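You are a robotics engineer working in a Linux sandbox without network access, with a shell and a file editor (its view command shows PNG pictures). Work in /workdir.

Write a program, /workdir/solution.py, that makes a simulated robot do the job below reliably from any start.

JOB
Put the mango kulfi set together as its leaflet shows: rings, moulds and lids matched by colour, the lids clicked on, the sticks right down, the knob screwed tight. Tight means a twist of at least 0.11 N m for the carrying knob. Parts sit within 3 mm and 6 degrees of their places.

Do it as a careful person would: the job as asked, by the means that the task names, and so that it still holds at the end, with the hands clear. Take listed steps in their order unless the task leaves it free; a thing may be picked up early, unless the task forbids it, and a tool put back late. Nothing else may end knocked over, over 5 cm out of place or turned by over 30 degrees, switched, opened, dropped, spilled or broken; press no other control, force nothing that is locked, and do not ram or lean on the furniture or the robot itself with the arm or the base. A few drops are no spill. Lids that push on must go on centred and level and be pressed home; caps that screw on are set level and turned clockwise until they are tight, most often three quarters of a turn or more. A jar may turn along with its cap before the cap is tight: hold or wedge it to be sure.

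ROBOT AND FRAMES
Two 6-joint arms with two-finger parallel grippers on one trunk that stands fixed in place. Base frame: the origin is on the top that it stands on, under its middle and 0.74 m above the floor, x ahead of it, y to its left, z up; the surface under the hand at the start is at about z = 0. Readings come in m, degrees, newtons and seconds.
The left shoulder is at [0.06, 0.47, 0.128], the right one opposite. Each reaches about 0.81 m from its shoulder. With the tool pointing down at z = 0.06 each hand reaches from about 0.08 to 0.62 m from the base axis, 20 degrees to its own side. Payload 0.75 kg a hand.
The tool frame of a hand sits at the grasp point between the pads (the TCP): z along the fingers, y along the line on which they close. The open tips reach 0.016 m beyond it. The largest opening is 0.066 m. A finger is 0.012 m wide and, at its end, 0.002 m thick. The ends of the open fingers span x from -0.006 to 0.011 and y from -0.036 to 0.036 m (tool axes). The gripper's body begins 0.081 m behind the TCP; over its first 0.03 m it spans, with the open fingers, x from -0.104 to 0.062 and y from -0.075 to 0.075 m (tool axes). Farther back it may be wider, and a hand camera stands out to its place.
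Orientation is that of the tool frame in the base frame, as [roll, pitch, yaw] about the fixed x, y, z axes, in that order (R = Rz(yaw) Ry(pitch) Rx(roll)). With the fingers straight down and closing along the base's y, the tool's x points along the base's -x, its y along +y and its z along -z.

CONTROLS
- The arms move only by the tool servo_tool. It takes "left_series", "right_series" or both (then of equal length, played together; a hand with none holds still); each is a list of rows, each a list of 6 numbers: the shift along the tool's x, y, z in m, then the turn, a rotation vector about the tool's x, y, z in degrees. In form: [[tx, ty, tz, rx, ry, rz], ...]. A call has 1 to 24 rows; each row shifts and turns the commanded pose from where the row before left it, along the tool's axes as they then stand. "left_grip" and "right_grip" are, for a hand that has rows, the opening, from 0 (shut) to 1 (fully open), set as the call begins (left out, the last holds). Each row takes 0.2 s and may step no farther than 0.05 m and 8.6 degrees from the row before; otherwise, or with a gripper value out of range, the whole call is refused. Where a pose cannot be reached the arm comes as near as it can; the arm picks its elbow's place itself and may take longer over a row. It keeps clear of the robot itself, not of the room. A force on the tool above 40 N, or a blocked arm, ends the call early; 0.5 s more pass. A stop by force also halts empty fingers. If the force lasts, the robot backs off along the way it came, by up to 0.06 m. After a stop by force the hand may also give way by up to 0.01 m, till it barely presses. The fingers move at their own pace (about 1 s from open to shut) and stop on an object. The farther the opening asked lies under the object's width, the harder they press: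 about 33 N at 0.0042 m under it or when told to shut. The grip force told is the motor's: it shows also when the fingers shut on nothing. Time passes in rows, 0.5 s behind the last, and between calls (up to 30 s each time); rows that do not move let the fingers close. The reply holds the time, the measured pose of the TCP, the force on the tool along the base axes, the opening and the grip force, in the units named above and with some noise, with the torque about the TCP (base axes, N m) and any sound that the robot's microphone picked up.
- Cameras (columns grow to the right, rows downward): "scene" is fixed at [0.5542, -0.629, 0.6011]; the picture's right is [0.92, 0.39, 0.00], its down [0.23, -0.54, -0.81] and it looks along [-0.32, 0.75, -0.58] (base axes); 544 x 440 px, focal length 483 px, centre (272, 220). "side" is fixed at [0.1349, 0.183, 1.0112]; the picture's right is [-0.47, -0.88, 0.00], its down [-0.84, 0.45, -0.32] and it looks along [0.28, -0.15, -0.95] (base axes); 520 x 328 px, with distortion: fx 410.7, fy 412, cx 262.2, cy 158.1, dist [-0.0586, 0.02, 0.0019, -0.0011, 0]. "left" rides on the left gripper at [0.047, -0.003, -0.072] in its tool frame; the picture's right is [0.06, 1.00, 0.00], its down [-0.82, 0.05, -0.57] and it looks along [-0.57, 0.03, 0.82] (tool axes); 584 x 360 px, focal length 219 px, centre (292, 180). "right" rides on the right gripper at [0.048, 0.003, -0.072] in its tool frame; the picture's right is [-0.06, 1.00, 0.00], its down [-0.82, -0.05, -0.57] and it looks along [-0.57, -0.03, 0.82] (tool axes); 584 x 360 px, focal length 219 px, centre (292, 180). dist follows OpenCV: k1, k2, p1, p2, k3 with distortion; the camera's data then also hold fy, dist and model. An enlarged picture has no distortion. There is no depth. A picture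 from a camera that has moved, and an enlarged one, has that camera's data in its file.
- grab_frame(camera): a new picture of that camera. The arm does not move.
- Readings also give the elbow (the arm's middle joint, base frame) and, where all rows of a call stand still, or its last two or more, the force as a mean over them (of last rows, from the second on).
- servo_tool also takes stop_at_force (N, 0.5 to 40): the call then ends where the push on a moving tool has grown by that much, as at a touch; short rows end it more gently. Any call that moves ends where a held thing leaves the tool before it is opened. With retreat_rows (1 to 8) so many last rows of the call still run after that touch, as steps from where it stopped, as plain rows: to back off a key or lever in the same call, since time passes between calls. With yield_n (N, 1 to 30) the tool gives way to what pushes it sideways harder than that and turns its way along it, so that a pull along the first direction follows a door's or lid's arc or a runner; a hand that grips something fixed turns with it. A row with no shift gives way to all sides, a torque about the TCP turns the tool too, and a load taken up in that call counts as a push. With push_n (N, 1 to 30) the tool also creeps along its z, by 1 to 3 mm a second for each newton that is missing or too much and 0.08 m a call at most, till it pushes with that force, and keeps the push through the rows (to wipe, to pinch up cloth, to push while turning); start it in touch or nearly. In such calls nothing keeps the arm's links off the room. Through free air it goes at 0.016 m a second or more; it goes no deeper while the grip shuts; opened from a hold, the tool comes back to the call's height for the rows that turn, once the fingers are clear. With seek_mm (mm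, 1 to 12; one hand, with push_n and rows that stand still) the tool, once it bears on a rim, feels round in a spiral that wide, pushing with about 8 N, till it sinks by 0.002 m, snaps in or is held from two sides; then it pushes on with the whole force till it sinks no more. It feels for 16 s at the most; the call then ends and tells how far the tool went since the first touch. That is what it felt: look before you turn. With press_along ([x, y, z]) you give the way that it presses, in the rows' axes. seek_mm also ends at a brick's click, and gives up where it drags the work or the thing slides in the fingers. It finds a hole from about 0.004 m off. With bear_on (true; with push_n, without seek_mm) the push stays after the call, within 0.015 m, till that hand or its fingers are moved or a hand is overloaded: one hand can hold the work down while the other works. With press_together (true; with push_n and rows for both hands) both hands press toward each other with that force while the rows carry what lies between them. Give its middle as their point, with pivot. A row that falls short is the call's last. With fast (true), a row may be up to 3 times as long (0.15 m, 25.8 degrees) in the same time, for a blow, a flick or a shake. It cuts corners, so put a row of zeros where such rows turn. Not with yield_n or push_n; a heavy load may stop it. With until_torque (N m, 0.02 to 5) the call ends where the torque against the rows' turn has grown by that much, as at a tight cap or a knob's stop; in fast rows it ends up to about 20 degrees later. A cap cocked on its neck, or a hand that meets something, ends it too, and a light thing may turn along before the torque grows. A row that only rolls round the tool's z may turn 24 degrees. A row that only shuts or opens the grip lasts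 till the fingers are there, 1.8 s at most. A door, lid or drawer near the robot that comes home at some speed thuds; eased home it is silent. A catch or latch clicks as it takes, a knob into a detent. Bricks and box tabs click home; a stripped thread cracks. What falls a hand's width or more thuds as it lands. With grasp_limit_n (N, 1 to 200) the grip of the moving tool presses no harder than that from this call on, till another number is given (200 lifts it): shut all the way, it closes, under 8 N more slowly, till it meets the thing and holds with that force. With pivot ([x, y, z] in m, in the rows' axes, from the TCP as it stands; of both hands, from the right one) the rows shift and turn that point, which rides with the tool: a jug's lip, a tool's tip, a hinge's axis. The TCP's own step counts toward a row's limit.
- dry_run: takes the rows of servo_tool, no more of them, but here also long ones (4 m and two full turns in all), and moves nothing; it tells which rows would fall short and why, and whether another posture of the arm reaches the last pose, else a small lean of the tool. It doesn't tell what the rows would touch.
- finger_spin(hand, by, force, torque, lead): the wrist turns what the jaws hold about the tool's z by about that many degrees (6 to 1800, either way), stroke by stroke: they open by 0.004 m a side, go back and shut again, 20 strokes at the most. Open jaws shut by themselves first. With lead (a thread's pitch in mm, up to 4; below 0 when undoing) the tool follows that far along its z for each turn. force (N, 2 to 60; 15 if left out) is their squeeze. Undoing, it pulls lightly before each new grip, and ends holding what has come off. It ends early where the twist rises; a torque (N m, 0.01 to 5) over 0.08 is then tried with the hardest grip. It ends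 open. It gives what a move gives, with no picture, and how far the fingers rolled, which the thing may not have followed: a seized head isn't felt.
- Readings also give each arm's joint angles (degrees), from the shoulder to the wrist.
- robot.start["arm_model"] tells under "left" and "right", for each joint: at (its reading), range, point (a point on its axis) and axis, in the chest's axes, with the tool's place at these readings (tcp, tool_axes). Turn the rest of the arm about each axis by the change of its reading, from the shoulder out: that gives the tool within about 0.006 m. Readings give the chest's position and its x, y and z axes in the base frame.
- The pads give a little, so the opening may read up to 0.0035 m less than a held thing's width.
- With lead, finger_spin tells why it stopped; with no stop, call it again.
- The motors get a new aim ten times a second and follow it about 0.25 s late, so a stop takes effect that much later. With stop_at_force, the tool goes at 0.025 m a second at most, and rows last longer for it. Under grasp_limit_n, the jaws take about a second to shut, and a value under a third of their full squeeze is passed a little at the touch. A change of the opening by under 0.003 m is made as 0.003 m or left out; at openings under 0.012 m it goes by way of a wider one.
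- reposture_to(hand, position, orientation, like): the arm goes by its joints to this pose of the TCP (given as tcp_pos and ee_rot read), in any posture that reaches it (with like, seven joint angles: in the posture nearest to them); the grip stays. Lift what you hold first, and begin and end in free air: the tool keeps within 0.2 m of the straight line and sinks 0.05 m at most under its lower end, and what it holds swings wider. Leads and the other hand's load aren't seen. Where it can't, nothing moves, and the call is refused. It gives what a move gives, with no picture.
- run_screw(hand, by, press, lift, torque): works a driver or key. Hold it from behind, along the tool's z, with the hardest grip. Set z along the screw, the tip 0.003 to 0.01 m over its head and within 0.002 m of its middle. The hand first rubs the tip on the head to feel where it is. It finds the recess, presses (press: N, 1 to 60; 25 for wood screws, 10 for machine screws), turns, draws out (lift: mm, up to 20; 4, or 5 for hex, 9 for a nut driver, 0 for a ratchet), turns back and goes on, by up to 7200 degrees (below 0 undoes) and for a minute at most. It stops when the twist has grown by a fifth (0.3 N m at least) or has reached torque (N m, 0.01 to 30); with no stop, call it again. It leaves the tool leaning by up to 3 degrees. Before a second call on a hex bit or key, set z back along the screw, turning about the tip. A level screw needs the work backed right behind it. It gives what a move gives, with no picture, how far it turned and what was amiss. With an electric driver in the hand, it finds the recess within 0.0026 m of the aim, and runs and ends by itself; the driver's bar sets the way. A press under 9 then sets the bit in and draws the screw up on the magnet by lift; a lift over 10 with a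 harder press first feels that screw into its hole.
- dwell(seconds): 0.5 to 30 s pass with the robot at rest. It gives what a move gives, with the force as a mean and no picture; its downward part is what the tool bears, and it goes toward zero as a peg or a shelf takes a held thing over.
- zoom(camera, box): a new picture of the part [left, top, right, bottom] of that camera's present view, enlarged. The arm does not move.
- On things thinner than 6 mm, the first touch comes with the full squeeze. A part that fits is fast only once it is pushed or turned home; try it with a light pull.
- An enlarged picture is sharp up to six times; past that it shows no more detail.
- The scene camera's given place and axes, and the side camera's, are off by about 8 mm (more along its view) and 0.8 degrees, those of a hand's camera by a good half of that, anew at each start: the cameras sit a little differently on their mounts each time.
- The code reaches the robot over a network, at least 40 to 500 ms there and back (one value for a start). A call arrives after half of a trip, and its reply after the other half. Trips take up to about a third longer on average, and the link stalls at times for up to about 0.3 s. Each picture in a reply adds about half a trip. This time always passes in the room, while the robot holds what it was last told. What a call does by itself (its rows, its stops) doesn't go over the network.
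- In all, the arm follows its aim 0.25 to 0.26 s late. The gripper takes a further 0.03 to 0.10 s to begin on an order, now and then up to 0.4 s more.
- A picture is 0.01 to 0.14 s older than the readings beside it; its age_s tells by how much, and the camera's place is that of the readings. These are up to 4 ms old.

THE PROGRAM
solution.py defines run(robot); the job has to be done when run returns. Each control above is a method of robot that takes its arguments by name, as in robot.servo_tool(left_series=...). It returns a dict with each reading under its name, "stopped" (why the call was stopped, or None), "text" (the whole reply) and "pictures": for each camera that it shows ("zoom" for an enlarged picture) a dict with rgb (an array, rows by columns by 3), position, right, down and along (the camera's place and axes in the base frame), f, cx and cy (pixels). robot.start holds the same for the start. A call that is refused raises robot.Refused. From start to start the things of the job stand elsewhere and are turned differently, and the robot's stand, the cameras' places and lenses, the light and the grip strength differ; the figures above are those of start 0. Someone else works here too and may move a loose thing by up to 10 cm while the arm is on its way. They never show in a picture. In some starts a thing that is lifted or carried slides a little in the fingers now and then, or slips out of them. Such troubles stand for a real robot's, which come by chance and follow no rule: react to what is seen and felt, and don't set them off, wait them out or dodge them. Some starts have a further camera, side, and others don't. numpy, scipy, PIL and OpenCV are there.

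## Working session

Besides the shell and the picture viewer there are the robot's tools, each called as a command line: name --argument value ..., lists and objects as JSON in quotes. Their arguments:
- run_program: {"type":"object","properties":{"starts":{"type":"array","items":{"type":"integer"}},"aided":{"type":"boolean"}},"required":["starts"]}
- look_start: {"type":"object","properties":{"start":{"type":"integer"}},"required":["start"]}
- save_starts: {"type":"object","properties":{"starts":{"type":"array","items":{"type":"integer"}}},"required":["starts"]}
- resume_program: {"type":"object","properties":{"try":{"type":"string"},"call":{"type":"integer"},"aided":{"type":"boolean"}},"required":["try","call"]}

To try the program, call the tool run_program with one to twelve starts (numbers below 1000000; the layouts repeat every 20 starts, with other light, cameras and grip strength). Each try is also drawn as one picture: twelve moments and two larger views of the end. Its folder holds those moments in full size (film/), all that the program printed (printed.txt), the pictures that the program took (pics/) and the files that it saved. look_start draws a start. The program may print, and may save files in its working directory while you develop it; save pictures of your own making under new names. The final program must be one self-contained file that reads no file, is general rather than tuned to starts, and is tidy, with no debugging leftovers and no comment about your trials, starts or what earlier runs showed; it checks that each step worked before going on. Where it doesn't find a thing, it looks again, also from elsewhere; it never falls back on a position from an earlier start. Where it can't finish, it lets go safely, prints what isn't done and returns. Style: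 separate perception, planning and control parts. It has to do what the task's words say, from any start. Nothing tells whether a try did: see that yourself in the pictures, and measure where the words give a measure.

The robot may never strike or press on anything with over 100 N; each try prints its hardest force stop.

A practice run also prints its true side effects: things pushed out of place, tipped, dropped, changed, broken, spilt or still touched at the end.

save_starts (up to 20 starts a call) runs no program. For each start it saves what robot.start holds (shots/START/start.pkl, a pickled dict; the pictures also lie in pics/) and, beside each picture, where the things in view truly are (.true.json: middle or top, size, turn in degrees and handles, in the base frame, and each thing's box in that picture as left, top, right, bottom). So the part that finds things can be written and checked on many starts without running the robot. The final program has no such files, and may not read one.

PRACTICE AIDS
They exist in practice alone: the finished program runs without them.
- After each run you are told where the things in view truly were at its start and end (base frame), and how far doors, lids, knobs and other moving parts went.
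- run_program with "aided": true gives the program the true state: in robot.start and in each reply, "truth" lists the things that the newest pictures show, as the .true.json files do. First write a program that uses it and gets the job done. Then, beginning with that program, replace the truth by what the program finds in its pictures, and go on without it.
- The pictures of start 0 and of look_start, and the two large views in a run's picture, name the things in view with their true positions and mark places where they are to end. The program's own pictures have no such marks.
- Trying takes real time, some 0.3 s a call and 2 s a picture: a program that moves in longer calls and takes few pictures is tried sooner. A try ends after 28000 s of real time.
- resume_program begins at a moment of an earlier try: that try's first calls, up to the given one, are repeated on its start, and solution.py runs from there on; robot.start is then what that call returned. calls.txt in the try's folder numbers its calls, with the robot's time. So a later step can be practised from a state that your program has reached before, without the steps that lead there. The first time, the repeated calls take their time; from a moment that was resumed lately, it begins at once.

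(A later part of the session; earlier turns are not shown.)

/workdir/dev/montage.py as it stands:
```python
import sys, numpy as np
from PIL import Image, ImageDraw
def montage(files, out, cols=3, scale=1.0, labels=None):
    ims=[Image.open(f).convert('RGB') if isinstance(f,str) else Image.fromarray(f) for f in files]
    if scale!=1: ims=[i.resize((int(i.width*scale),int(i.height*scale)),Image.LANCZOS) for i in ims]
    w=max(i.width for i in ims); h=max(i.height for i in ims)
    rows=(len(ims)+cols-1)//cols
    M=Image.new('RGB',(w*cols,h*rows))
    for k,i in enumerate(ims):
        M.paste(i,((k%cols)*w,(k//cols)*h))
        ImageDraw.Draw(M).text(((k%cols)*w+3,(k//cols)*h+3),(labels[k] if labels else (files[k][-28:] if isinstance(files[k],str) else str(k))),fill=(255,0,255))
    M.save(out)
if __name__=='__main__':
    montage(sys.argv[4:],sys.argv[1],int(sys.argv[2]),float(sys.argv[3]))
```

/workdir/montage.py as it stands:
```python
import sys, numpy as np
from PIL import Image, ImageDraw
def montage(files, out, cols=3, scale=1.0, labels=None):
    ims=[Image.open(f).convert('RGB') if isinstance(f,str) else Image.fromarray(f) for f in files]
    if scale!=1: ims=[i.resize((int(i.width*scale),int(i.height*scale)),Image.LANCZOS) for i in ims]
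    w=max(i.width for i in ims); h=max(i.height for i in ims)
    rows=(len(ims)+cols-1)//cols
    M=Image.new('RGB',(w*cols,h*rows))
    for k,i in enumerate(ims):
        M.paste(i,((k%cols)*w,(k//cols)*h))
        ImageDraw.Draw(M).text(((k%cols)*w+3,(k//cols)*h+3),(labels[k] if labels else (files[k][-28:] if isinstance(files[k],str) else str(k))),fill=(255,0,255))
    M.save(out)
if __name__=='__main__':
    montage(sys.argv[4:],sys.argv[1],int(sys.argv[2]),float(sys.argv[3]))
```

```bash
cd /workdir; cat src/50_plan* src/60_control*
```

```text
# ======================================================================================
# Planning
# ======================================================================================

HOVER = 12 * MM  # how far over its place a part is held for a last look
REACH = 0.965  # the share of an arm's span that is used
COMFORT = {"left": 0.46, "right": 0.50}  # how far from its shoulder an arm works well over the stand
GRIP_HEIGHT = {"stand": 88 * MM, "mould": 76 * MM, "lid": 9 * MM, "stick": 108 * MM, "knob": 78 * MM}
GRIP_WIDTH = {"stand": 7.5 * MM, "mould": 35.5 * MM, "lid": 44.5 * MM, "stick": 6 * MM, "knob": 31.4 * MM}
ASTRIDE = 24 * MM  # the opening at which the fingers pass a lid's boss
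SQUEEZE = {"mould": 18}  # N, for parts that give in a full grip
GRIP_TILT = {"stand": 20 * DEG, "mould": 12 * DEG, "lid": 18 * DEG, "stick": 22 * DEG, "knob": 0.0}
SPARE_TILT = 9 * DEG  # how far a part may turn in the fingers and still be brought over its place

# Viewpoints over the left half of the table: x, y, z, heading and tilt. The right hand mirrors them.
# All are so far from the shoulder that the upper arm does not lean back towards the wall.
VIEWS = [(0.29, 0.12, 0.20, -20, 10), (0.29, 0.27, 0.20, 0, 0), (0.35, 0.31, 0.19, 0, 20), (0.36, 0.30, 0.20, -45, 10),
         (0.17, 0.08, 0.20, -45, 5), (0.16, 0.17, 0.18, -70, -10), (0.35, 0.20, 0.20, 35, 15), (0.38, 0.40, 0.20, 0, 10),
         (0.28, 0.33, 0.18, -30, -15), (0.36, 0.06, 0.20, -40, 20)]
PARK = (0.31, 0.35, 0.24, -20, 0)


def tool_axes(heading, tilt):
    """Fingers down, leaning by `tilt` towards `heading`, and closing across it."""
    return rotation(heading * UP) @ rotation([0, -tilt, 0]) @ np.diag([-1.0, 1.0, -1.0])


def heading_of(tool):
    return bearing(tool[:3, 1]) - np.pi / 2


def view_pose(hand, view):
    x, y, z, heading, tilt = view
    side = 1 if hand == "left" else -1
    return pose((x, side * y, z), tool_axes(side * heading * DEG, tilt * DEG))


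def watch_pose(point):
    """A pose from which the left hand sees, from the side, what the right hand does over a point."""
    place = np.array([0.40, point[1] + np.sqrt(max(0.25 ** 2 - (0.40 - point[0]) ** 2, 0.12 ** 2)), 0.21])
    return pose(place, tool_axes(bearing(point - place), 25 * DEG))


def line(start, end, step=30 * MM):
    """Poses from one to another, eased in and out."""
    way = gap(end, start)
    count = int(1.5 * max(np.linalg.norm(way[:3]) / step, np.linalg.norm(way[3:]) / (6 * DEG))) + 2
    return [between(start, end, share * share * (3 - 2 * share)) for share in np.arange(1, count + 1) / count]


def gripper_points(opening):
    """Points all over the fingers and the underside of the gripper's body, in the tool frame."""
    tips, knees = np.array(FINGER_HULLS[0][:3]), np.array(FINGER_HULLS[0][3:])
    finger = np.vstack([tip + share * (knees - tip) for tip in tips for share in (0, 0.3, 0.6, 1)] + FINGER_HULLS[1:])
    body = lattice(np.linspace(-104, 62, 12), np.linspace(-75, 75, 11), [-81]).reshape(-1, 3)
    return np.vstack([finger_points(finger, opening, 1), finger_points(finger, opening, -1), body * MM,
                      [(47 * MM, 0, -62 * MM)]])


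class OutOfReach(Trouble):
    """An arm is too short."""


class Planner:
    """Chooses tool poses and paths that the arms can reach and that keep clear of the parts."""

    def __init__(self, world):
        self.world = world

    def outward(self, hand, point):
        return bearing(point - self.world.chains[hand].shoulder)

    def reaches(self, hand, tool):
        chain = self.world.chains[hand]
        return np.linalg.norm(carry(tool, -chain.hand_length * UP) - chain.shoulder) < REACH * chain.span

    def leaned(self, hand, tool):
        """A pose, leaned away from the shoulder as far as it takes to reach it."""
        lean = rotation(polar(0.5 * DEG, self.outward(hand, tool[:3, 3]) - np.pi / 2))
        for _ in range(100):
            if self.reaches(hand, tool):
                return tool
            tool = pose(tool[:3, 3], lean @ tool[:3, :3])
        raise OutOfReach(f"the {hand} hand cannot reach {tool[:3, 3].round(2)}")

    def clearance(self, points, ignoring=()):
        """The least distance from some points to the parts that no hand holds."""
        least = 1.0
        for thing in self.world.things:
            if thing not in ignoring and thing.parent not in HANDS:
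                offsets = points - self.world.pose_of(thing)[:3, 3]
                least = min(least, np.maximum(np.hypot(offsets[:, 0], offsets[:, 1]) - thing.radius,
                                              offsets[:, 2] - thing.height).min())
        return least

    def outline(self, hand, opening):
        """Points all over a gripper and what it holds, in the tool frame."""
        points = [gripper_points(opening)]
        for thing in self.world.things:
            if thing.parent == hand:
                shell = [polar(radius, angle) + height * UP for radius, height in thing.body[0].profile
                         for angle in np.arange(8) * np.pi / 4]
                points.append(carry(inverse(self.world.pose_of(hand)) @ self.world.pose_of(thing), shell))
        return np.vstack(points)

    def route(self, hand, goal, opening):
        """Poses that lead up, across at a clear height and down to a goal."""
        start, outline = self.world.pose_of(hand), self.outline(hand, opening)
        for height in max(start[2, 3], goal[2, 3]) + np.arange(20) * 10 * MM:
            first, last = (raised(tool, height - tool[2, 3]) for tool in (start, goal))
            across = line(first, last, 15 * MM)
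            if self.clearance(np.vstack([carry(tool, outline) for tool in across])) > 15 * MM:
                break
        legs = [(start, first), (first, last), (last, goal)]
        poses = [tool for leg in legs if np.linalg.norm(gap(*leg)) > 1 * MM for tool in line(*leg)]
        return [self.leaned(hand, tool) for tool in poses or [goal]]

    def _best(self, hand, options, opening, rise, ignoring):
        """Of tool poses with their costs, the best that can be reached at that height and `rise` above."""
        points = gripper_points(opening)
        rated = [(cost + max(0.0, 15 - self.clearance(carry(tool, points), ignoring) / MM), tool)
                 for cost, tool in options if self.reaches(hand, tool) and self.reaches(hand, raised(tool, rise))]
        if not rated:
            raise OutOfReach(f"the {hand} hand has no way to reach {options[0][1][:3, 3].round(2)}")
        return min(rated, key=lambda option: option[0])[1]

    def gripping(self, thing, frame, heading, tilt):
        """The tool pose that grips a part which stands at a frame; the knob goes on the tool's own axis."""
        return pose(carry(frame, GRIP_HEIGHT[thing.kind] * UP), tool_axes(heading, tilt)) \
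            @ pose(-PAD * [thing.kind != "knob", 1, 1])

    def least_tilt(self, hand, thing):
        """How far the hand has to lean on a part to bring it over its place."""
        if thing.host is None:
            return GRIP_TILT[thing.kind]
        over = pose(carry(self.world.pose_of(thing.host), thing.home) + (DEPTH[thing.kind] + HOVER + 10 * MM) * UP)
        for tilt in GRIP_TILT[thing.kind] + np.arange(1 if thing.kind == "knob" else 4) * 5 * DEG:
            if self.reaches(hand, self.gripping(thing, over, self.outward(hand, over[:3, 3]), tilt - SPARE_TILT)):
                return tilt
        raise OutOfReach(f"the {hand} hand cannot reach the place of the {thing.name}")

    def grasp(self, hand, thing, opening, rise):
        """The tool pose at which to take a standing part."""
        frame, tilt = self.world.pose_of(thing), self.least_tilt(hand, thing)
        heading = self.outward(hand, frame[:3, 3])
        options = [(abs(turn) / 20 + more / 2, self.gripping(thing, frame, heading + turn * DEG, tilt + more * DEG))
                   for turn in range(-75, 76, 15) for more in (0, 5, 10, 15, 20)]
        return self._best(hand, options, opening, rise, [thing])

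    def holding(self, hand, thing, point, like):
        """The tool pose, turned as little as may be from another, that holds a part upright at a point."""
        held = inverse(self.world.pose_of(hand)) @ self.world.pose_of(thing)
        axes = swing(like[:3, :3] @ held[:3, 2], UP) @ like[:3, :3]
        return pose(point - axes @ held[:3, 3], axes)

    def placing(self, hand, thing, point, opening, rise):
        """The best tool pose that holds a part upright at a point of its host."""
        best = 30 if thing.kind == "stick" else 0  # so the two hands see a stick from different sides
        options = [(abs(turn - best) / 10, self.holding(hand, thing, point, pose(axes=tool_axes(
            self.outward(hand, point) + turn * DEG, GRIP_TILT[thing.kind])))) for turn in range(-45, 46, 15)]
        ignoring = [other for other in self.world.things if other.kind == "stand" or thing.host in (other, other.parent)]
        return self._best(hand, options, opening, rise, ignoring)

    def pressing(self, hand, lid):
        """The tool pose at which the fingertips bear on a lid, to either side of its boss."""
        top = carry(self.world.pose_of(lid), LID_TOP * UP)
        options = [(abs(turn) / 10 + tilt / 5, pose(top, tool_axes(self.outward(hand, top) + turn * DEG, tilt * DEG))
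                    @ pose(-FINGERTIP)) for turn in range(-45, 46, 15) for tilt in range(10, 36, 5)]
        return self._best(hand, options, ASTRIDE, 30 * MM, [lid, lid.host, lid.host.host])

    def slide_path(self, bare, start):
        """Places along which to slide the stand to bare table where both hands can work over it."""
        room = ndimage.distance_transform_edt(~ndimage.binary_opening(~bare, iterations=2)) * CELL
        lack = np.maximum(STAND_RADIUS + 15 * MM - room, 0)
        cost = 5 * lack + 2 * np.maximum(0.18 - TABLE[..., 0], 0)
        for hand, limit in COMFORT.items():
            cost += np.maximum(np.linalg.norm((TABLE - self.world.chains[hand].shoulder)[..., :2], axis=-1) - limit, 0)
        spot = TABLE[np.unravel_index(cost.argmin(), cost.shape)]
        path = []
        for share in np.arange(1, 8) / 8:
            place = start + share * (spot - start)
            row = abs(TABLE[:, 0, 0] - place[0]).argmin()
            path.append(TABLE[row, (5 * lack[row] + abs(TABLE[row, :, 1] - place[1])).argmin()])
        return path + [spot]


# ======================================================================================
# Control
# ======================================================================================

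PLAY = np.array([0.08, 0.63, 0.38, 0.0, 0.1, 0.0]) * DEG  # how far a moving joint trails its command
STIFFNESS = np.array([125.0, 430.0, 350.0, 60.0, 120.0, 10.0])  # N m per radian
FULL_OPENING = 66 * MM


class Stopped(Trouble):
    """The robot ended a move early."""


class Arm:
    """Moves one hand to true poses, making up for the lag of its soft joints."""

    def __init__(self, robot, world, hand):
        self.robot, self.world, self.hand, self.chain = robot, world, hand, world.chains[hand]
        self._read(robot.start)
        self.aim = read_pose(robot.start, hand)  # the commanded pose
        self.sag = np.zeros(6)  # the middle of the band within which each joint trails
        self.way = np.zeros(6)  # the direction in which each joint last moved
        self.clicked = False  # set whenever a snap is heard

    def _read(self, reply):
        self.reply = reply
        angles = np.array(reply[f"{self.hand}_joint angles"])[Chain.JOINTS] * DEG
        self.world.joints[self.hand] = self.chain.solve(read_pose(reply, self.hand), angles)
        self.world.openings[self.hand] = self.opening

    @property
    def joints(self):
        return self.world.joints[self.hand]

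    @property
    def tool(self):
        return self.world.pose_of(self.hand)

    @property
    def opening(self):
        return self.reply[f"{self.hand}_opening"]

    @property
    def force(self):
        return np.array(self.reply.get(f"{self.hand}_mean force", self.reply[f"{self.hand}_contact_force"]))

    def picture(self):
        shot = self.robot.grab_frame(camera=self.hand)["pictures"][self.hand]
        return Picture(shot, self.hand, self.joints, self.opening)

    def _servo(self, rows, **options):
        try:
            self._read(self.robot.servo_tool(**{f"{self.hand}_series": rows}, **options))
        except self.robot.Refused as refusal:
            self.aim = read_pose(self.reply, self.hand)
            raise Trouble(f"a move was refused: {refusal}")
        self.clicked |= any(row.startswith("heard") and "snap" in row for row in self.reply["text"].splitlines())
        if self.reply["stopped"]:
            self.aim, self.way = read_pose(self.reply, self.hand), np.zeros(6)
            raise Stopped(self.reply["stopped"])

    def _command(self, targets, least_rows=1, rest=0, **options):
        """Lead the commanded pose through some joint targets."""
        rows = []
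        for target in targets:
            start, end = self.aim, self.chain.forward(target)
            way = gap(end, start)
            count = max(least_rows, int(max(np.linalg.norm(way[:3]) / 0.048, np.linalg.norm(way[3:]) / (8.3 * DEG))) + 1)
            for share in np.arange(1, count + 1) / count:
                ahead = between(start, end, share)
                step, self.aim = inverse(self.aim) @ ahead, ahead
                rows.append([*step[:3, 3].tolist(), *(rotvec(step[:3, :3]) / DEG).tolist()])
        rows += [[0.0] * 6] * rest
        for first in range(0, len(rows), 24):
            self._servo(rows[first:first + 24], **options)

    def follow(self, poses, learn=0.5, **options):
        """Move along true tool poses, and learn a share of the sag that the end of the move shows."""
        targets, resting = [], self.joints
        for goal in poses:
            wanted = self.world.joints_for(self.hand, goal, resting)
            moves = abs(wanted - resting) > 0.08 * DEG
            self.way, resting = np.where(moves, np.sign(wanted - resting), self.way), np.where(moves, wanted, resting)
            targets.append(resting + self.sag + self.way * PLAY)
        self._command(targets, 2 if len(poses) == 1 else 1, **options)
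        self.sag = self.sag + learn * (resting - self.joints)

    def feel(self, goal, newtons):
        """Go straight to a pose, or till the hand meets something; tells whether it got there."""
        try:
            self.follow(line(self.tool, goal, 6 * MM), learn=0, stop_at_force=newtons)
        except Stopped:
            return False
        return True

    def miss(self, goal, point=PAD):
        """By how much a point that rides with the tool misses where a tool pose would have it."""
        return carry(goal, point) - carry(self.tool, point)

    def settle(self, goal, point=PAD, sideways=1 * MM, upright=2 * MM):
        """Nudge the hand till a point that rides with the tool is where a pose would have it."""
        for attempt in range(8):
            miss = self.miss(goal, point) / (1 + 0.1 * attempt)
            if np.hypot(*miss[:2]) < sideways and abs(miss[2]) < upright:
                return
            self.follow([goal], learn=0.3)

    def press(self, newtons):
        """Bring the push on what the hand touches towards a force straight down."""
        lead = self.chain.jacobian(self.joints)[:3].T @ (self.force - newtons * UP) / STIFFNESS
        self._command([self.chain.solve(self.aim, self.joints) + lead], least_rows=4, rest=3)

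    def relax(self):
        """Stay in place and stop pushing."""
        self.way = np.zeros(6)
        self._command([self.joints + self.sag], least_rows=3)

    def drag(self, poses):
        """Move along true tool poses against a steady resistance, and stop pulling at the end."""
        sag = self.sag
        for start, end in zip([self.tool] + poses, poses):
            self.follow(line(start, end, 10 * MM))
        self.sag = sag
        self.relax()

    def roll(self, angle, step=24 * DEG, **options):
        """Roll the last joint to an angle; towards smaller ones the hand turns clockwise, seen from above."""
        turn = self.chain.solve(self.aim, self.joints)[5] - angle
        count = int(abs(turn) / step) + 1
        rows = [[0.0] * 5 + [float(turn / count / DEG)]] * count + [[0.0] * 6] * 2
        self.aim = self.aim @ pose(axes=rotation(turn * UP))
        for first in range(0, len(rows), 24):
            self._servo(rows[first:first + 24], **options)

    def twist(self, torque):
        """Roll on clockwise in small steps till the resting hand twists with a torque; tells whether it does."""
        for _ in range(25):
            lack = torque - self.reply[f"{self.hand}_ft_torque"][2]
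            if lack < 0:
                return True
            self.roll(self.chain.solve(self.aim, self.joints)[5] - np.clip(lack / STIFFNESS[5], 0.7 * DEG, 2 * DEG))
        return False

    def grip(self, opening, squeeze=200):
        self._servo([[0.0] * 6], grasp_limit_n=squeeze, **{f"{self.hand}_grip": min(1.0, opening / FULL_OPENING)})
```

```bash
cd /workdir; cat src/70_skills* src/80_job*
```

```text
# ======================================================================================
# Skills: what the hands do, checked by sight and touch
# ======================================================================================

STROKE = 150 * DEG  # how far the wrist rolls to either side when it turns the knob
LIGHT = 7  # N; a squeeze that runs the knob down without rocking the stand
TWIST = 0.2  # N m; well over what makes the knob tight, and well under what turns the stand


class Skills:
    """The single actions of the job. Each raises Trouble where it has not worked."""

    def __init__(self, robot):
        self.world, self.stand = World(robot.start), Thing("stand", "steel")
        self.sight, self.planner = Sight(self.world, self.stand), Planner(self.world)
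        self.arms = {hand: Arm(robot, self.world, hand) for hand in HANDS}
        self.busy = None  # the hand that has the table to itself
        self.taken = None  # where the part that is held stood, and how it lay in the hand at first
        for hand, arm in self.arms.items():
            self.world.find_fingers(Picture(robot.start["pictures"][hand], hand, arm.joints, arm.opening))

    # ---- moving and looking

    def load(self, arm):
        return next((thing for thing in self.world.things if thing.parent == arm.hand), None)

    def travel(self, arm, goal):
        arm.follow(self.planner.route(arm.hand, goal, arm.opening))

    def park(self, arm):
        self.travel(arm, view_pose(arm.hand, PARK))

    def use(self, hand):
        """The arm for the next moves; the other one gets out of its way."""
        if self.busy != hand:
            self.park(self.arms[other_hand(hand)])
            self.busy = hand
        return self.arms[hand]

    def side_view(self, held=None):
        """Have the left hand look at what the right one does over the stand; returns the parts that it sees."""
        arm, goal = self.arms["left"], watch_pose(self.world.pose_of(self.stand)[:3, 3])
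        if np.linalg.norm(arm.miss(goal)) > 15 * MM:
            self.travel(arm, goal)
        return self.sight.follow(arm.picture(), held)

    def survey(self, hand, things):
        """Look over one half of the table till the parts are found and the arm's errors are known."""
        arm, pictures = self.use(hand), []
        for view in VIEWS:
            self.travel(arm, view_pose(hand, view))
            pictures.append(arm.picture())
            self.sight.search(pictures[-1], things)
            missing = [thing.name for thing in things if thing not in self.world.things]
            if len(pictures) >= 6 and not missing:
                return self.sight.map_table(pictures)
        raise Trouble(f"not found: {', '.join(missing)}")

    def find(self, arm, thing):
        """Look for a part that is not where it was, from the viewpoints that are nearest to that place first."""
        last = self.world.pose_of(thing)[:2, 3]
        if thing is not self.stand:
            self.world.forget(thing)
        for view in sorted((view_pose(arm.hand, view) for view in VIEWS), key=lambda v: np.linalg.norm(v[:2, 3] - last)):
            self.travel(arm, view)
            if self.sight.search(arm.picture(), [thing], ASTRAY):
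                return
        if thing is not self.stand:
            self.note_seated(thing)  # the one spot that is left, and where the next look goes
        raise Trouble(f"the {thing.name} is nowhere to be seen")

    def inspect(self, arm, thing):
        """Refit a part that the hand has just let go, from more than one place if need be."""
        start = arm.tool
        if arm.hand == "right":
            self.side_view()
        for turn in (0, 30, -30):
            if turn:
                self.travel(arm, pose(start[:3, 3] + 15 * MM * UP, rotation(turn * DEG * UP) @ start[:3, :3]))
            if thing in self.sight.follow(arm.picture()):
                return
        raise Trouble(f"the {thing.name} is not where it was put")

    # ---- taking

    def holds_well(self, arm, thing):
        return -4.5 * MM < arm.opening - GRIP_WIDTH[thing.kind] < 1 * MM

    def check_grip(self, arm, thing):
        if not self.holds_well(arm, thing):
            raise Trouble(f"the {thing.name} is not held as it should be")

    def approach(self, arm, thing, opening):
        """Get over a part and see it there; returns the tool pose at which to grip it."""
        world = self.world
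        rise = thing.height - GRIP_HEIGHT[thing.kind] + 20 * MM
        for _ in range(6):
            before = world.pose_of(thing)
            self.travel(arm, raised(self.planner.grasp(arm.hand, thing, opening, rise), rise))
            world.belief.blur(thing, doubt_on_table(thing) / 10)
            seen = self.sight.follow(arm.picture())
            if thing not in seen:
                self.find(arm, self.stand if thing.in_set and not any(other.in_set for other in seen) else thing)
            elif np.linalg.norm(gap(before, world.pose_of(thing))[:3]) < 8 * MM:
                grasp = self.planner.grasp(arm.hand, thing, opening, rise)
                arm.follow(line(arm.tool, raised(grasp, rise - 8 * MM)))
                return grasp
        raise Trouble(f"the {thing.name} cannot be made out")

    def grip(self, arm, thing):
        """Close the fingers on a standing part; a little higher, if they close on a mould's collar."""
        opening = GRIP_WIDTH[thing.kind] + 15 * MM
        grasp = self.approach(arm, thing, opening)
        arm.grip(opening)
        arm.follow(line(arm.tool, grasp, 6 * MM), stop_at_force=15)
        for _ in range(3):
            arm.settle(grasp, sideways=1.5 * MM, upright=1.2 * MM)
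            arm.grip(0, SQUEEZE.get(thing.kind, 200))
            if self.holds_well(arm, thing):
                return
            grasp = raised(grasp, 2.2 * MM - arm.miss(grasp)[2])
            arm.grip(opening)
        raise Trouble(f"the {thing.name} cannot be gripped")

    def pick_up(self, arm, thing):
        self.grip(arm, thing)
        frame = self.world.pose_of(thing)
        axes = swing(UP, frame[:3, 2]) @ rotation(heading_of(arm.tool) * UP)
        self.world.put(thing, arm.hand, pose(frame[:3, 3], axes), HELD, GRIP_HEIGHT[thing.kind])
        self.taken, thing.on_tray = (frame, thing.seat), False
        arm.follow(line(arm.tool, raised(arm.tool, 40 * MM), 10 * MM))
        self.check_grip(arm, thing)

    def put_back(self, arm, thing):
        """Set a held part down where it was taken from."""
        frame, seat = self.taken
        goal = self.planner.holding(arm.hand, thing, frame[:3, 3], frame @ inverse(seat))
        self.travel(arm, raised(goal, 35 * MM))
        arm.settle(raised(goal, 35 * MM), (inverse(goal) @ frame)[:3, 3])
        arm.feel(raised(goal, -1 * MM), 10)
        self.world.put(thing, None, frame, doubt_on_table(thing))
        self.withdraw(arm)

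    def slide_stand(self, arm):
        """Slide the stand, by its stud, to where both hands reach over it."""
        world = self.world
        self.grip(arm, self.stand)
        self.sight.map_table([])
        frame, start = world.pose_of(self.stand), arm.tool
        try:
            arm.drag([pose(place - frame[:3, 3]) @ start for place in self.planner.slide_path(self.sight.bare, frame[:3, 3])])
        finally:
            moved = pose((arm.tool - start)[:3, 3] * [1, 1, 0]) @ frame
            world.put(self.stand, None, moved, doubt_on_table(self.stand))
        self.withdraw(arm, 70 * MM)
        if not self.sight.search(arm.picture(), [self.stand]):
            self.find(arm, self.stand)

    # ---- placing

    def home_of(self, thing, height=0.0):
        return carry(self.world.pose_of(thing.host), thing.home) + height * UP

    def offset(self, thing):
        """How far a part is from its place: sideways, upwards and in tilt."""
        frame = self.world.pose_of(thing)
        miss = carry(frame, thing.height / 2 * UP) - carry(self.world.pose_of(thing.host), thing.home + thing.height / 2 * UP)
        return np.hypot(*miss[:2]), miss[2], tilt_of(frame)

    def note_seated(self, thing, height=None):
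        """Take it that a part is at a height over its place; by default, where it first comes to rest."""
        world, host = self.world, thing.host
        if host.kind == "mould":
            world.put(host, self.stand, world.pose_of(self.stand) @ pose(host.home), HANGING, DEPTH["mould"])
        height = RESTING.get(thing.kind, 0.0) if height is None else height
        world.put(thing, host, world.pose_of(host) @ pose(thing.home + height * UP), SEATED, thing.height / 2)

    def see_held(self, arm, thing, afresh):
        """Refit a held part and the set under it; tells whether the set is where it was."""
        self.check_grip(arm, thing)
        self.world.loosen(thing, HELD, thing.pivot)
        if thing.kind == "stick":  # it lies in one plane with the hand's own camera
            beside, seen = self.side_view(thing if afresh else None), self.sight.follow(arm.picture())
        else:
            beside, seen = set(), self.sight.follow(arm.picture(), thing if afresh else None)
        if thing not in beside | seen:
            raise Trouble(f"the {thing.name} cannot be made out in the fingers")
        return any(other.in_set for other in seen)

    def aim(self, arm, thing):
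        """Hold a part over its place, and see how the two lie to each other."""
        planner, height = self.planner, DEPTH[thing.kind] + HOVER
        for _ in range(6):
            hover = raised(planner.placing(arm.hand, thing, self.home_of(thing), arm.opening, height), height)
            self.travel(arm, hover)
            if not self.see_held(arm, thing, afresh=True):
                self.find(arm, self.stand)
                continue
            change = gap(planner.holding(arm.hand, thing, self.home_of(thing, height), hover), hover)
            if np.linalg.norm(change[:3]) < 6 * MM and np.linalg.norm(change[3:]) < 3 * DEG:
                return
        raise Trouble(f"the {thing.name} cannot be brought over its place")

    def sits_right(self, thing, slack=3 * MM, over=0.0):
        sideways, height, tilt = self.offset(thing)
        return max(sideways, height - RESTING.get(thing.kind, 0.0) - over) < slack and tilt < 5 * DEG

    def check_seat(self, thing, *limits):
        if not self.sits_right(thing, *limits):
            raise Trouble(f"the {thing.name} does not sit right")

    def holding_at(self, arm, thing, height):
        return self.planner.holding(arm.hand, thing, self.home_of(thing, height), arm.tool)

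    def lower(self, arm, thing):
        """Lower a held part into its place till it comes to rest."""
        above = self.holding_at(arm, thing, DEPTH[thing.kind] + 3 * MM)
        arm.follow(line(arm.tool, above, 4 * MM))
        arm.settle(above, (inverse(arm.tool) @ self.world.pose_of(thing))[:3, 3])
        if thing.kind == "stick":  # farther down, the mould hides it
            entered = DEPTH["stick"] - 20 * MM
            arm.feel(self.holding_at(arm, thing, entered), 12)
            self.see_held(arm, thing, afresh=False)
            self.check_seat(thing, 5 * MM, entered)
        arm.feel(self.holding_at(arm, thing, RESTING.get(thing.kind, 0.0) - 1 * MM), 12)
        self.check_grip(arm, thing)
        arm.press(8)
        if thing.kind != "stick":
            self.see_held(arm, thing, afresh=False)
        self.check_seat(thing, 5 * MM)

    def withdraw(self, arm, height=45 * MM):
        """Let go and take the hand straight up."""
        arm.relax()
        arm.grip(arm.opening + 14 * MM)
        arm.follow(line(arm.tool, raised(arm.tool, height), 12 * MM))
        arm.grip(FULL_OPENING)

    def place(self, arm, thing):
        """Bring a part to its place, from wherever it now is, and see that it sits there."""
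        if thing.in_set:
            self.approach(arm, thing, FULL_OPENING)
            if self.sits_right(thing):
                return
        if self.load(arm) is not thing:
            self.pick_up(arm, thing)
        arm.clicked = False
        self.aim(arm, thing)
        self.lower(arm, thing)
        self.note_seated(thing)
        self.withdraw(arm)
        self.inspect(arm, thing)
        self.check_seat(thing)

    def press_home(self, arm, lid):
        """Press a lid that rests on its mould, harder and harder, till it has clicked down."""
        self.travel(arm, raised(self.planner.pressing(arm.hand, lid), 25 * MM))
        self.note_seated(lid)
        self.inspect(arm, lid)
        touch = self.planner.pressing(arm.hand, lid)
        arm.grip(ASTRIDE)
        arm.follow(line(arm.tool, raised(touch, 9 * MM), 6 * MM))
        arm.settle(raised(touch, 9 * MM), FINGERTIP, sideways=1.5 * MM)
        arm.feel(raised(touch, -1 * MM), 10)
        heights = []
        with suppress(Stopped):
            for newtons in (8, 15, 22, 28, 32, 35, 35):
                arm.press(newtons)
                heights.append(arm.tool[2, 3])
                if arm.clicked and heights[0] - heights[-1] > 0.9 * MM:
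                    break
        self.note_seated(lid, 0.0)
        self.withdraw(arm, 30 * MM)
        self.inspect(arm, lid)
        if self.offset(lid)[1] > (1.4 if arm.clicked else 0.7) * MM:
            raise Trouble(f"the {lid.name} has not clicked on")

    # ---- screwing

    def stroke(self, arm, knob, firm, push):
        """Grip the knob, turn it as far as it or the wrist goes, let go and look; tells whether it was tight already."""
        world, height = self.world, self.offset(knob)[1]
        arm.roll(STROKE)
        grasp = self.planner.gripping(knob, world.pose_of(knob), heading_of(arm.tool), 0)
        if np.linalg.norm(arm.miss(grasp)) > 5 * MM:
            arm.follow(line(arm.tool, grasp, 6 * MM), stop_at_force=15)
        arm.settle(grasp, PAD * [0, 1, 1])
        arm.grip(0, 200 if firm else LIGHT)
        self.check_grip(arm, knob)
        if push:
            arm.press(5)
        angle, start, tight = arm.joints[5], arm.tool, False
        try:
            arm.roll(-STROKE, 6 * DEG if firm else 24 * DEG, until_torque=0.85 * TWIST)
            arm.relax()
        except Stopped as stop:
            if "torque" not in str(stop):
                raise
            tight = firm and height < 2 * PITCH and arm.twist(TWIST)
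        turn = angle - arm.joints[5]
        arm.grip(FULL_OPENING)
        world.put(self.stand, None, pose(gap(arm.tool, start)[:3] * [0.7, 0.7, 0]) @ world.pose_of(self.stand),
                  spread((3, 3, 0), (0, 0, 4)))
        self.note_seated(knob, max(height - PITCH * turn / (2 * np.pi), 0))
        self.inspect(arm, knob)
        return tight and turn < 45 * DEG

    def tighten(self, arm, knob):
        """Turn the knob, which rests on the stud, till a fresh firm grip finds it tight."""
        self.approach(arm, knob, FULL_OPENING)
        height, stuck = self.offset(knob)[1], False
        for _ in range(18):
            tight = self.stroke(arm, knob, firm=height < 1.3 * PITCH or stuck, push=height > THREAD - PITCH / 2)
            before, height = height, self.offset(knob)[1]
            if tight and height < PITCH:
                return self.withdraw(arm, 50 * MM)
            stuck = before - height < PITCH / 5
        raise Trouble("the knob does not get tight")

    # ---- after trouble

    def back_off(self, arm, let_go):
        """Get clear. A part that is still held is put back if it is held badly, or if that is asked for."""
        world, thing = self.world, self.load(arm)
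        if thing and arm.opening > 0.4 * GRIP_WIDTH[thing.kind]:
            arm.relax()
            arm.follow(line(arm.tool, raised(arm.tool, 30 * MM), 10 * MM))
            if let_go or not self.holds_well(arm, thing):
                return self.put_back(arm, thing)
            return world.put(thing, arm.hand, arm.tool @ self.taken[1], HELD, thing.pivot)
        if thing and self.offset(thing)[0] < 10 * MM:
            self.note_seated(thing)
        elif thing:
            world.put(thing, None, pose(world.pose_of(thing)[:3, 3] * [1, 1, 0] + TRAY_FLOOR * UP), doubt_on_table(thing))
        self.withdraw(arm)


# ======================================================================================
# The job
# ======================================================================================

WORKER = {"mould": "left", "lid": "right", "stick": "right", "knob": "left"}
ATTEMPTS = 8


class Job:
    """The leaflet's steps in their order, each tried till it has worked."""

    def __init__(self, robot):
        self.skills = Skills(robot)
        self.world, self.stand = self.skills.world, self.skills.stand
        self.moulds = [Thing("mould", colour, self.stand) for colour in RING_COLOURS]
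        self.lids = [Thing("lid", mould.colour, mould) for mould in self.moulds]
        self.sticks = [Thing("stick", "bamboo") for _ in self.moulds]
        self.knob = Thing("knob", "black", self.stand)
        self.parts, self.done = self.moulds + self.lids + self.sticks + [self.knob], []

    def place_of(self, thing):
        return self.world.pose_of(thing)[:3, 3]

    def persist(self, action, *arguments):
        """Try an action till it works, getting clear after each trouble and now and then starting afresh."""
        skills, trouble = self.skills, None
        for attempt in range(ATTEMPTS):
            try:
                if trouble:
                    skills.back_off(skills.arms[skills.busy], let_go=attempt % 3 == 0)
                if isinstance(trouble, OutOfReach):
                    self.bring_stand()
                return action(*arguments)
            except Trouble as error:
                print(f"Trouble: {error}.")
                trouble = error
        raise trouble

    def survey(self, hand):
        self.skills.survey(hand, [self.stand] + [thing for thing in self.parts if WORKER[thing.kind] == hand])

    def bring_stand(self):
        """Have the nearer free hand slide the stand to where both can work over it."""
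        skills = self.skills
        free = [hand for hand, arm in skills.arms.items() if not skills.load(arm)]
        skills.slide_stand(skills.use(min(free, key=lambda hand: np.linalg.norm(
            self.place_of(self.stand) - self.world.chains[hand].shoulder))))

    def install(self, thing):
        arm = self.skills.use(WORKER[thing.kind])
        self.skills.place(arm, thing)
        if thing.kind == "lid":
            self.skills.press_home(arm, thing)
        if thing.kind == "knob":
            self.skills.tighten(arm, thing)

    def fit(self, thing):
        self.persist(self.install, thing)
        self.done.append(thing)

    def farthest(self, things):
        """Of some parts, the one whose place is farthest from the arm, which has to reach over the others."""
        return max(things, key=lambda thing: np.linalg.norm(
            self.skills.home_of(thing) - self.world.chains[WORKER[thing.kind]].shoulder))

    def fit_next(self, things):
        self.fit(self.farthest([thing for thing in things if thing not in self.done]))

    def fit_next_stick(self):
        stick = max((stick for stick in self.sticks if stick not in self.done), key=lambda s: self.place_of(s)[1])
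        taken = [thing.host for thing in self.done if thing.kind == "stick"]
        stick.host = self.farthest([lid for lid in self.lids if lid.host not in taken]).host
        self.fit(stick)

    def steps(self):
        return [partial(self.persist, self.survey, hand) for hand in HANDS] + [partial(self.persist, self.bring_stand)] \
            + [partial(self.fit_next, self.moulds)] * 5 + [partial(self.fit_next, self.lids)] * 5 \
            + [self.fit_next_stick] * 5 + [partial(self.fit, self.knob)]

    def finish(self):
        """Leave the hands empty and clear, and tell how the job stands."""
        skills, missing = self.skills, [thing.name for thing in self.parts if thing not in self.done]
        for arm in sorted(skills.arms.values(), key=lambda arm: arm.hand != skills.busy):
            with suppress(Trouble):
                if missing:
                    skills.back_off(arm, let_go=True)
            with suppress(Trouble):
                skills.park(arm)
        print(f"Not done: {', '.join(missing)}." if missing else "The set is put together.")


def run(robot):
    job = Job(robot)
    try:
        for step in job.steps():
            step()
    except Trouble as trouble:
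        print(f"Giving up: {trouble}.")
    finally:
        job.finish()
```

```bash
cd /workdir; cat span.sh o.sh build.sh dev/full.py dev/res.sh; cat dev/harness.py; ./span.sh 027_start48 420 520
```

```text
#!/bin/bash
# span.sh NNN_startS from to
awk -v a=$2 -v b=$3 '{ if (match($0,/^ +\[[0-9]+\]/)) { n=substr($0,RSTART,RLENGTH); gsub(/[^0-9]/,"",n); n+=0 } if (n>=a && n<=b) print }' /workdir/runs/$1/out.txt | sed -E 's/(basti,)+/ba*,/; s/^ +//' | grep -v '^Trouble' | cut -c1-${4:-150}
#!/bin/bash
# last run's log
d=$(ls -d /workdir/runs/* | tail -${1:-1} | head -1); echo $d; cat $d/out.txt
#!/bin/bash
cd /workdir; cat src/00_doc.txt src/[1-9]*.py > solution.py; python3 -m py_compile solution.py && rm -rf __pycache__; wc -l solution.py
import sys; sys.path.insert(0,'/workdir/dev')
import harness
def run(robot): harness.run(robot)
#!/bin/bash
# dev/res.sh NNN_startS CALL [last]
cat > /workdir/solution.py <<EOT
import sys; sys.path.insert(0,'/workdir/dev')
import harness
def run(robot): harness.run(robot,resume='$1/ck_$2.pkl',last=${3:-99})
EOT
"dev: runs src with logging, overlays and checkpoints."
import glob,sys,pickle,json,time,os,traceback
from lib import *
import lib
class Spy:
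    def __init__(s,robot,n=0): s.r=robot; s.start=robot.start; s.n=n; s.Refused=robot.Refused; s.log=[]
    def __getattr__(s,name):
        if name.startswith('__'): raise AttributeError(name)
        f=getattr(s.r,name)
        def call(**k):
            r=f(**k); s.n+=1
            if name=='grab_frame': s.shot=r['pictures'][k['camera']]
            s.log.append((s.n,name,k,{a:b for a,b in r.items() if a!='pictures'}))
            extra=[l for l in r['text'].split('\n') if not l.startswith(('clock','left_','right_','chest','left joints','right joints','stops so far','hardest press'))]
            if name!='grab_frame' and extra: print(f'   [{s.n}] >>',' | '.join(extra))
            return r
        return call
def fmt(x): return '['+' '.join(f'{v:.1f}' for v in np.ravel(x))+']'
def instrument(spy):
    os.makedirs('ov',exist_ok=True)
    def wrap(cls,name,post,pre=None):
        if not hasattr(cls,name): return
        f=getattr(cls,name)
        def g(self,*a,**k):
            p=pre(self,*a,**k) if pre else None; t=time.time()
            try: out=f(self,*a,**k)
            except Trouble as e:
                if not getattr(e,'told',0): print(f'   [{spy.n}] !! {name}: {e}'); e.told=1
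                raise
            m=post(self,out,p,*a,**k)
            if m is not None: print(f'   [{spy.n}] {name}',m, f'({time.time()-t:.0f}s)' if cls is lib.Sight and time.time()-t>1.5 else '')
            return out
        setattr(cls,name,g)
    def looked(self,out,p,picture,*a,**k):
        w=self.world; cv2.imwrite(f'ov/{spy.n:03d}.jpg',overlay(w,picture,2)[...,::-1])
        held=[f' held {fmt(gap(inverse(w.pose_of(t.parent))@w.pose_of(t),h)*np.r_[[1e3]*3,[1/DEG]*3])}' for t,h in p.items()]
        return picture.hand[0]+' '+(','.join(sorted(t.name[:2]+t.kind[:3] for t in out)) if isinstance(out,set) else str(out))+''.join(held)
    def before(self,picture,*a,**k):
        w=self.world
        if not os.path.exists(f'ov/{spy.n:03d}.pkl'): pickle.dump((self,spy.shot,picture.hand,picture.opening),open(f'ov/{spy.n:03d}.pkl','wb'))
        return {t:inverse(w.pose_of(t.parent))@w.pose_of(t) for t in w.things if t.parent in HANDS}
    for name in ('search','follow','search_fallen'): wrap(lib.Sight,name,looked,before)
    wrap(lib.Arm,'settle',lambda s,o,p,goal,point=PAD,*a,**k: f'{spy.n-p[0]}x {fmt(p[1]/MM)}->{fmt(s.miss(goal,point)/MM)}' if spy.n>p[0] else None,lambda s,goal,point=PAD,*a,**k:(spy.n,s.miss(goal,point)))
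    wrap(lib.Arm,'press',lambda s,o,p,n: f'{n} F{fmt(s.force)} z{s.tool[2,3]/MM:.1f}')
    wrap(lib.Arm,'grip',lambda s,o,p,opening,squeeze=200: f'shut {s.opening/MM:.1f}' if squeeze==18 else None)
    wrap(lib.Arm,'twist',lambda s,o,p,n: f'{o} {spy.n-p}x T{s.reply[s.hand+"_ft_torque"][2]}',lambda s,n: spy.n)
    def off(s,t): a=s.offset(t); return f'{t.name} off {a[0]/MM:.1f} z {a[1]/MM:.1f} tilt {a[2]/DEG:.1f}'
    S=lib.Skills
    wrap(S,'grip',lambda s,o,p,arm,t,*a: f'{t.name} at {fmt(s.world.pose_of(t)[:3,3]/MM)} open {arm.opening/MM:.1f} head {heading_of(arm.tool)/DEG:.0f} tilt {180-tilt_of(arm.tool)/DEG:.0f} clear {s.planner.clearance(carry(arm.tool,gripper_points(arm.opening+.015)),[t])/MM:.0f}')
    wrap(S,'lower',lambda s,o,p,arm,t,*a: off(s,t)+f' F{fmt(arm.force)} head {heading_of(arm.tool)/DEG%360:.0f}')
    wrap(S,'inspect',lambda s,o,p,arm,t: off(s,t))
    wrap(S,'stroke',lambda s,o,p,arm,t,firm,push: f'firm {firm} tight {o} roll {arm.joints[5]/DEG:.0f} at {fmt(s.world.pose_of(s.stand)[:2,3]/MM)} yaw {bearing(s.world.pose_of(s.stand)[:3,0])/DEG:.1f}')
    wrap(S,'slide_stand',lambda s,o,p,arm: f'{fmt(s.world.pose_of(s.stand)[:3,3]/MM)}')
    for name in ('find','back_off','survey','aim','place','put_back','press_home','tighten'): wrap(S,name,lambda *a,**k: None)
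def save(job,spy,k):
    arms=job.skills.arms.values()
    for a in arms: a.robot=None; a.reply={x:y for x,y in a.reply.items() if x!='pictures'}
    pickle.dump((job,k),open(f'ck_{spy.n:03d}.pkl','wb'))
    for a in arms: a.robot=spy
def run(robot,resume=None,last=99,after=None,skip=0):
    np.set_printoptions(precision=4,suppress=True,linewidth=170)
    k0=0; spy=Spy(robot); old=sys.stdout; sys.stdout=open('out.txt','w',buffering=1)
    instrument(spy)
    if resume:
        job,k0=pickle.load(open('/workdir/runs/'+resume,'rb')); k0+=skip; spy.n=int(resume.split('_')[-1][:-4])
        for a in job.skills.arms.values(): a.robot=spy; a.clicked=False; a.world.__dict__.setdefault('openings',{})[a.hand]=a.opening
        job.skills.sight.stand=job.stand
    else: job=Job(spy)
    try:
        for k,step in enumerate(job.steps()):
            if k<k0 or k>last: continue
            t=time.time(); step(); print(f'== step {k} done at call {spy.n}, {time.time()-t:.0f}s'); save(job,spy,k+1)
        if after: after(job,spy)
        elif last==99: job.finish()
    except Exception:
        traceback.print_exc(file=sys.stdout)
        try: save(job,spy,k); job.finish()
        except Exception: traceback.print_exc(file=sys.stdout)
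    pickle.dump(spy.log,open('log.pkl','wb'))
    sys.stdout=old
[421] press 8 F[-0.6 -1.0 5.5] z135.3 
[421] lower bamboo stick off 1.2 z 0.2 tilt 0.3 F[-0.6 -1.0 5.5] head 110 
[426] follow l ba*,blkno,bllid,blmou,grlid,grmou,relid,ststa,whlid,yelid 
[427] follow r ba*,bllid,ststa,whlid 
[427] inspect bamboo stick off 0.5 z -1.8 tilt 0.4 
== step 14 done at call 427, 48s
[430] follow r ba*,basti 
[434] grip bamboo stick at [458.8 -195.2 4.0] open 4.6 head 4 tilt 22 clear 17 
[438] follow l ba*,blkno,bllid,blmou,grlid,grmou,relid,ststa,whlid,yelid held [-1.8 -3.0 2.6 1.4 -1.0 -0.6] 
[439] follow r ba*,bllid,blmou,grlid,relid,ststa,whlid,yelid held [2.6 4.1 0.3 -1.7 1.4 0.7] 
[443] settle 3x [-1.4 2.7 2.3]->[0.7 -0.4 0.4] 
[444] >> stopped in row 5 (right hand): the force on the tool changed by as much as was asked; the commanded pose now lies on the row's line, as far a
[445] follow l ba*,blkno,bllid,blmou,grlid,grmou,relid,ststa,whlid,yelid held [-1.1 -0.7 0.9 0.3 -0.9 -0.1] 
[446] follow r ba*,bllid,blmou,grlid,relid,ststa,whlid held [1.0 0.9 0.2 -0.3 0.4 0.1] 
[446] !! lower: the bamboo stick does not sit right
[450] follow l ba*,blkno,bllid,blmou,grlid,grmou,relid,ststa,whlid,yelid held [4.8 -2.9 2.1 1.3 3.1 -0.6] 
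[451] follow r ba*,bllid,blmou,grlid,relid,ststa,whlid,whmou held [-1.3 -1.3 -0.6 1.1 -0.7 -0.6] 
[453] follow l ba*,blkno,bllid,blmou,grlid,grmou,relid,ststa,whlid,yelid held [0.5 3.4 -1.8 -1.5 0.5 0.7] 
[454] follow r ba*,bllid,blmou,grlid,relid,ststa,whlid held [1.9 2.2 0.4 -1.4 0.9 0.7] 
[456] follow l ba*,blkno,bllid,blmou,grlid,grmou,relid,ststa,whlid,yelid held [-0.7 -4.1 2.7 1.8 -0.9 -0.9] 
[457] follow r ba*,bllid,blmou,grlid,relid,ststa,whlid held [0.7 0.7 0.2 0.1 -0.0 -0.1] 
[459] >> stopped in row 7 (right hand): the force on the tool changed by as much as was asked; the commanded pose now lies on the row's line, as far a
[460] follow l ba*,blkno,bllid,blmou,grlid,grmou,relid,ststa,whlid,yelid held [-2.0 0.5 0.9 -0.4 -2.0 0.1] 
[461] follow r ba*,bllid,blmou,grlid,relid,ststa,whlid held [1.7 2.4 -0.3 -1.3 0.9 0.6] 
[461] !! lower: the bamboo stick does not sit right
[465] follow l ba*,blkno,bllid,blmou,grlid,grmou,relid,ststa,whlid,yelid held [3.0 -1.5 -12.9 0.6 5.7 -0.3] 
[466] follow r ba*,bllid,blmou,grlid,relid,ststa,whlid held [2.3 3.0 0.7 -1.4 0.9 0.7] 
[468] follow l ba*,blkno,bllid,blmou,grlid,grmou,relid,ststa,whlid,yelid held [0.5 2.0 -1.5 -0.9 0.7 0.5] 
[469] follow r ba*,bllid,blmou,grlid,relid,ststa,whlid held [-1.0 -2.2 -0.1 1.0 -0.4 -0.5] 
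[472] follow l ba*,blkno,bllid,blmou,grlid,grmou,relid,ststa,whlid,yelid held [2.2 -0.2 -1.2 0.1 1.7 -0.1] 
[473] follow r ba*,bllid,blmou,relid,ststa,whlid,whmou,yelid held [0.1 0.0 -0.0 0.1 -0.0 -0.1] 
[475] press 8 F[-0.1 -0.5 8.0] z134.2 
[475] !! lower: the bamboo stick does not sit right
[487] settle 8x [0.7 -3.9 -4.1]->[-1.3 -1.2 -4.0] 
[488] >> stopped in row 7 (right hand): the force on the tool changed by as much as was asked; the commanded pose now lies on the row's line, as far a
[494] search r  
[494] follow r ba*,basti 
[496] search r basti 
[498] follow r ba*,basti 
[505] settle 2x [-0.2 0.8 2.1]->[-0.3 -0.8 1.4] 
[508] settle 1x [-0.6 -1.0 1.8]->[-0.7 -1.4 -0.5] 
[510] !! grip: the bamboo stick cannot be gripped
[516] follow r ba*,basti 
[518] search r basti 
[520] search r  
[520] follow r ba*,basti 
```

```bash
cd /workdir; cd runs/027_start48/ov; python3 ../../../montage.py /workdir/view/m.png 2 0.6 438.jpg 439.jpg 445.jpg 446.jpg 460.jpg 461.jpg 472.jpg 473.jpg
```

```text
(no output)
```

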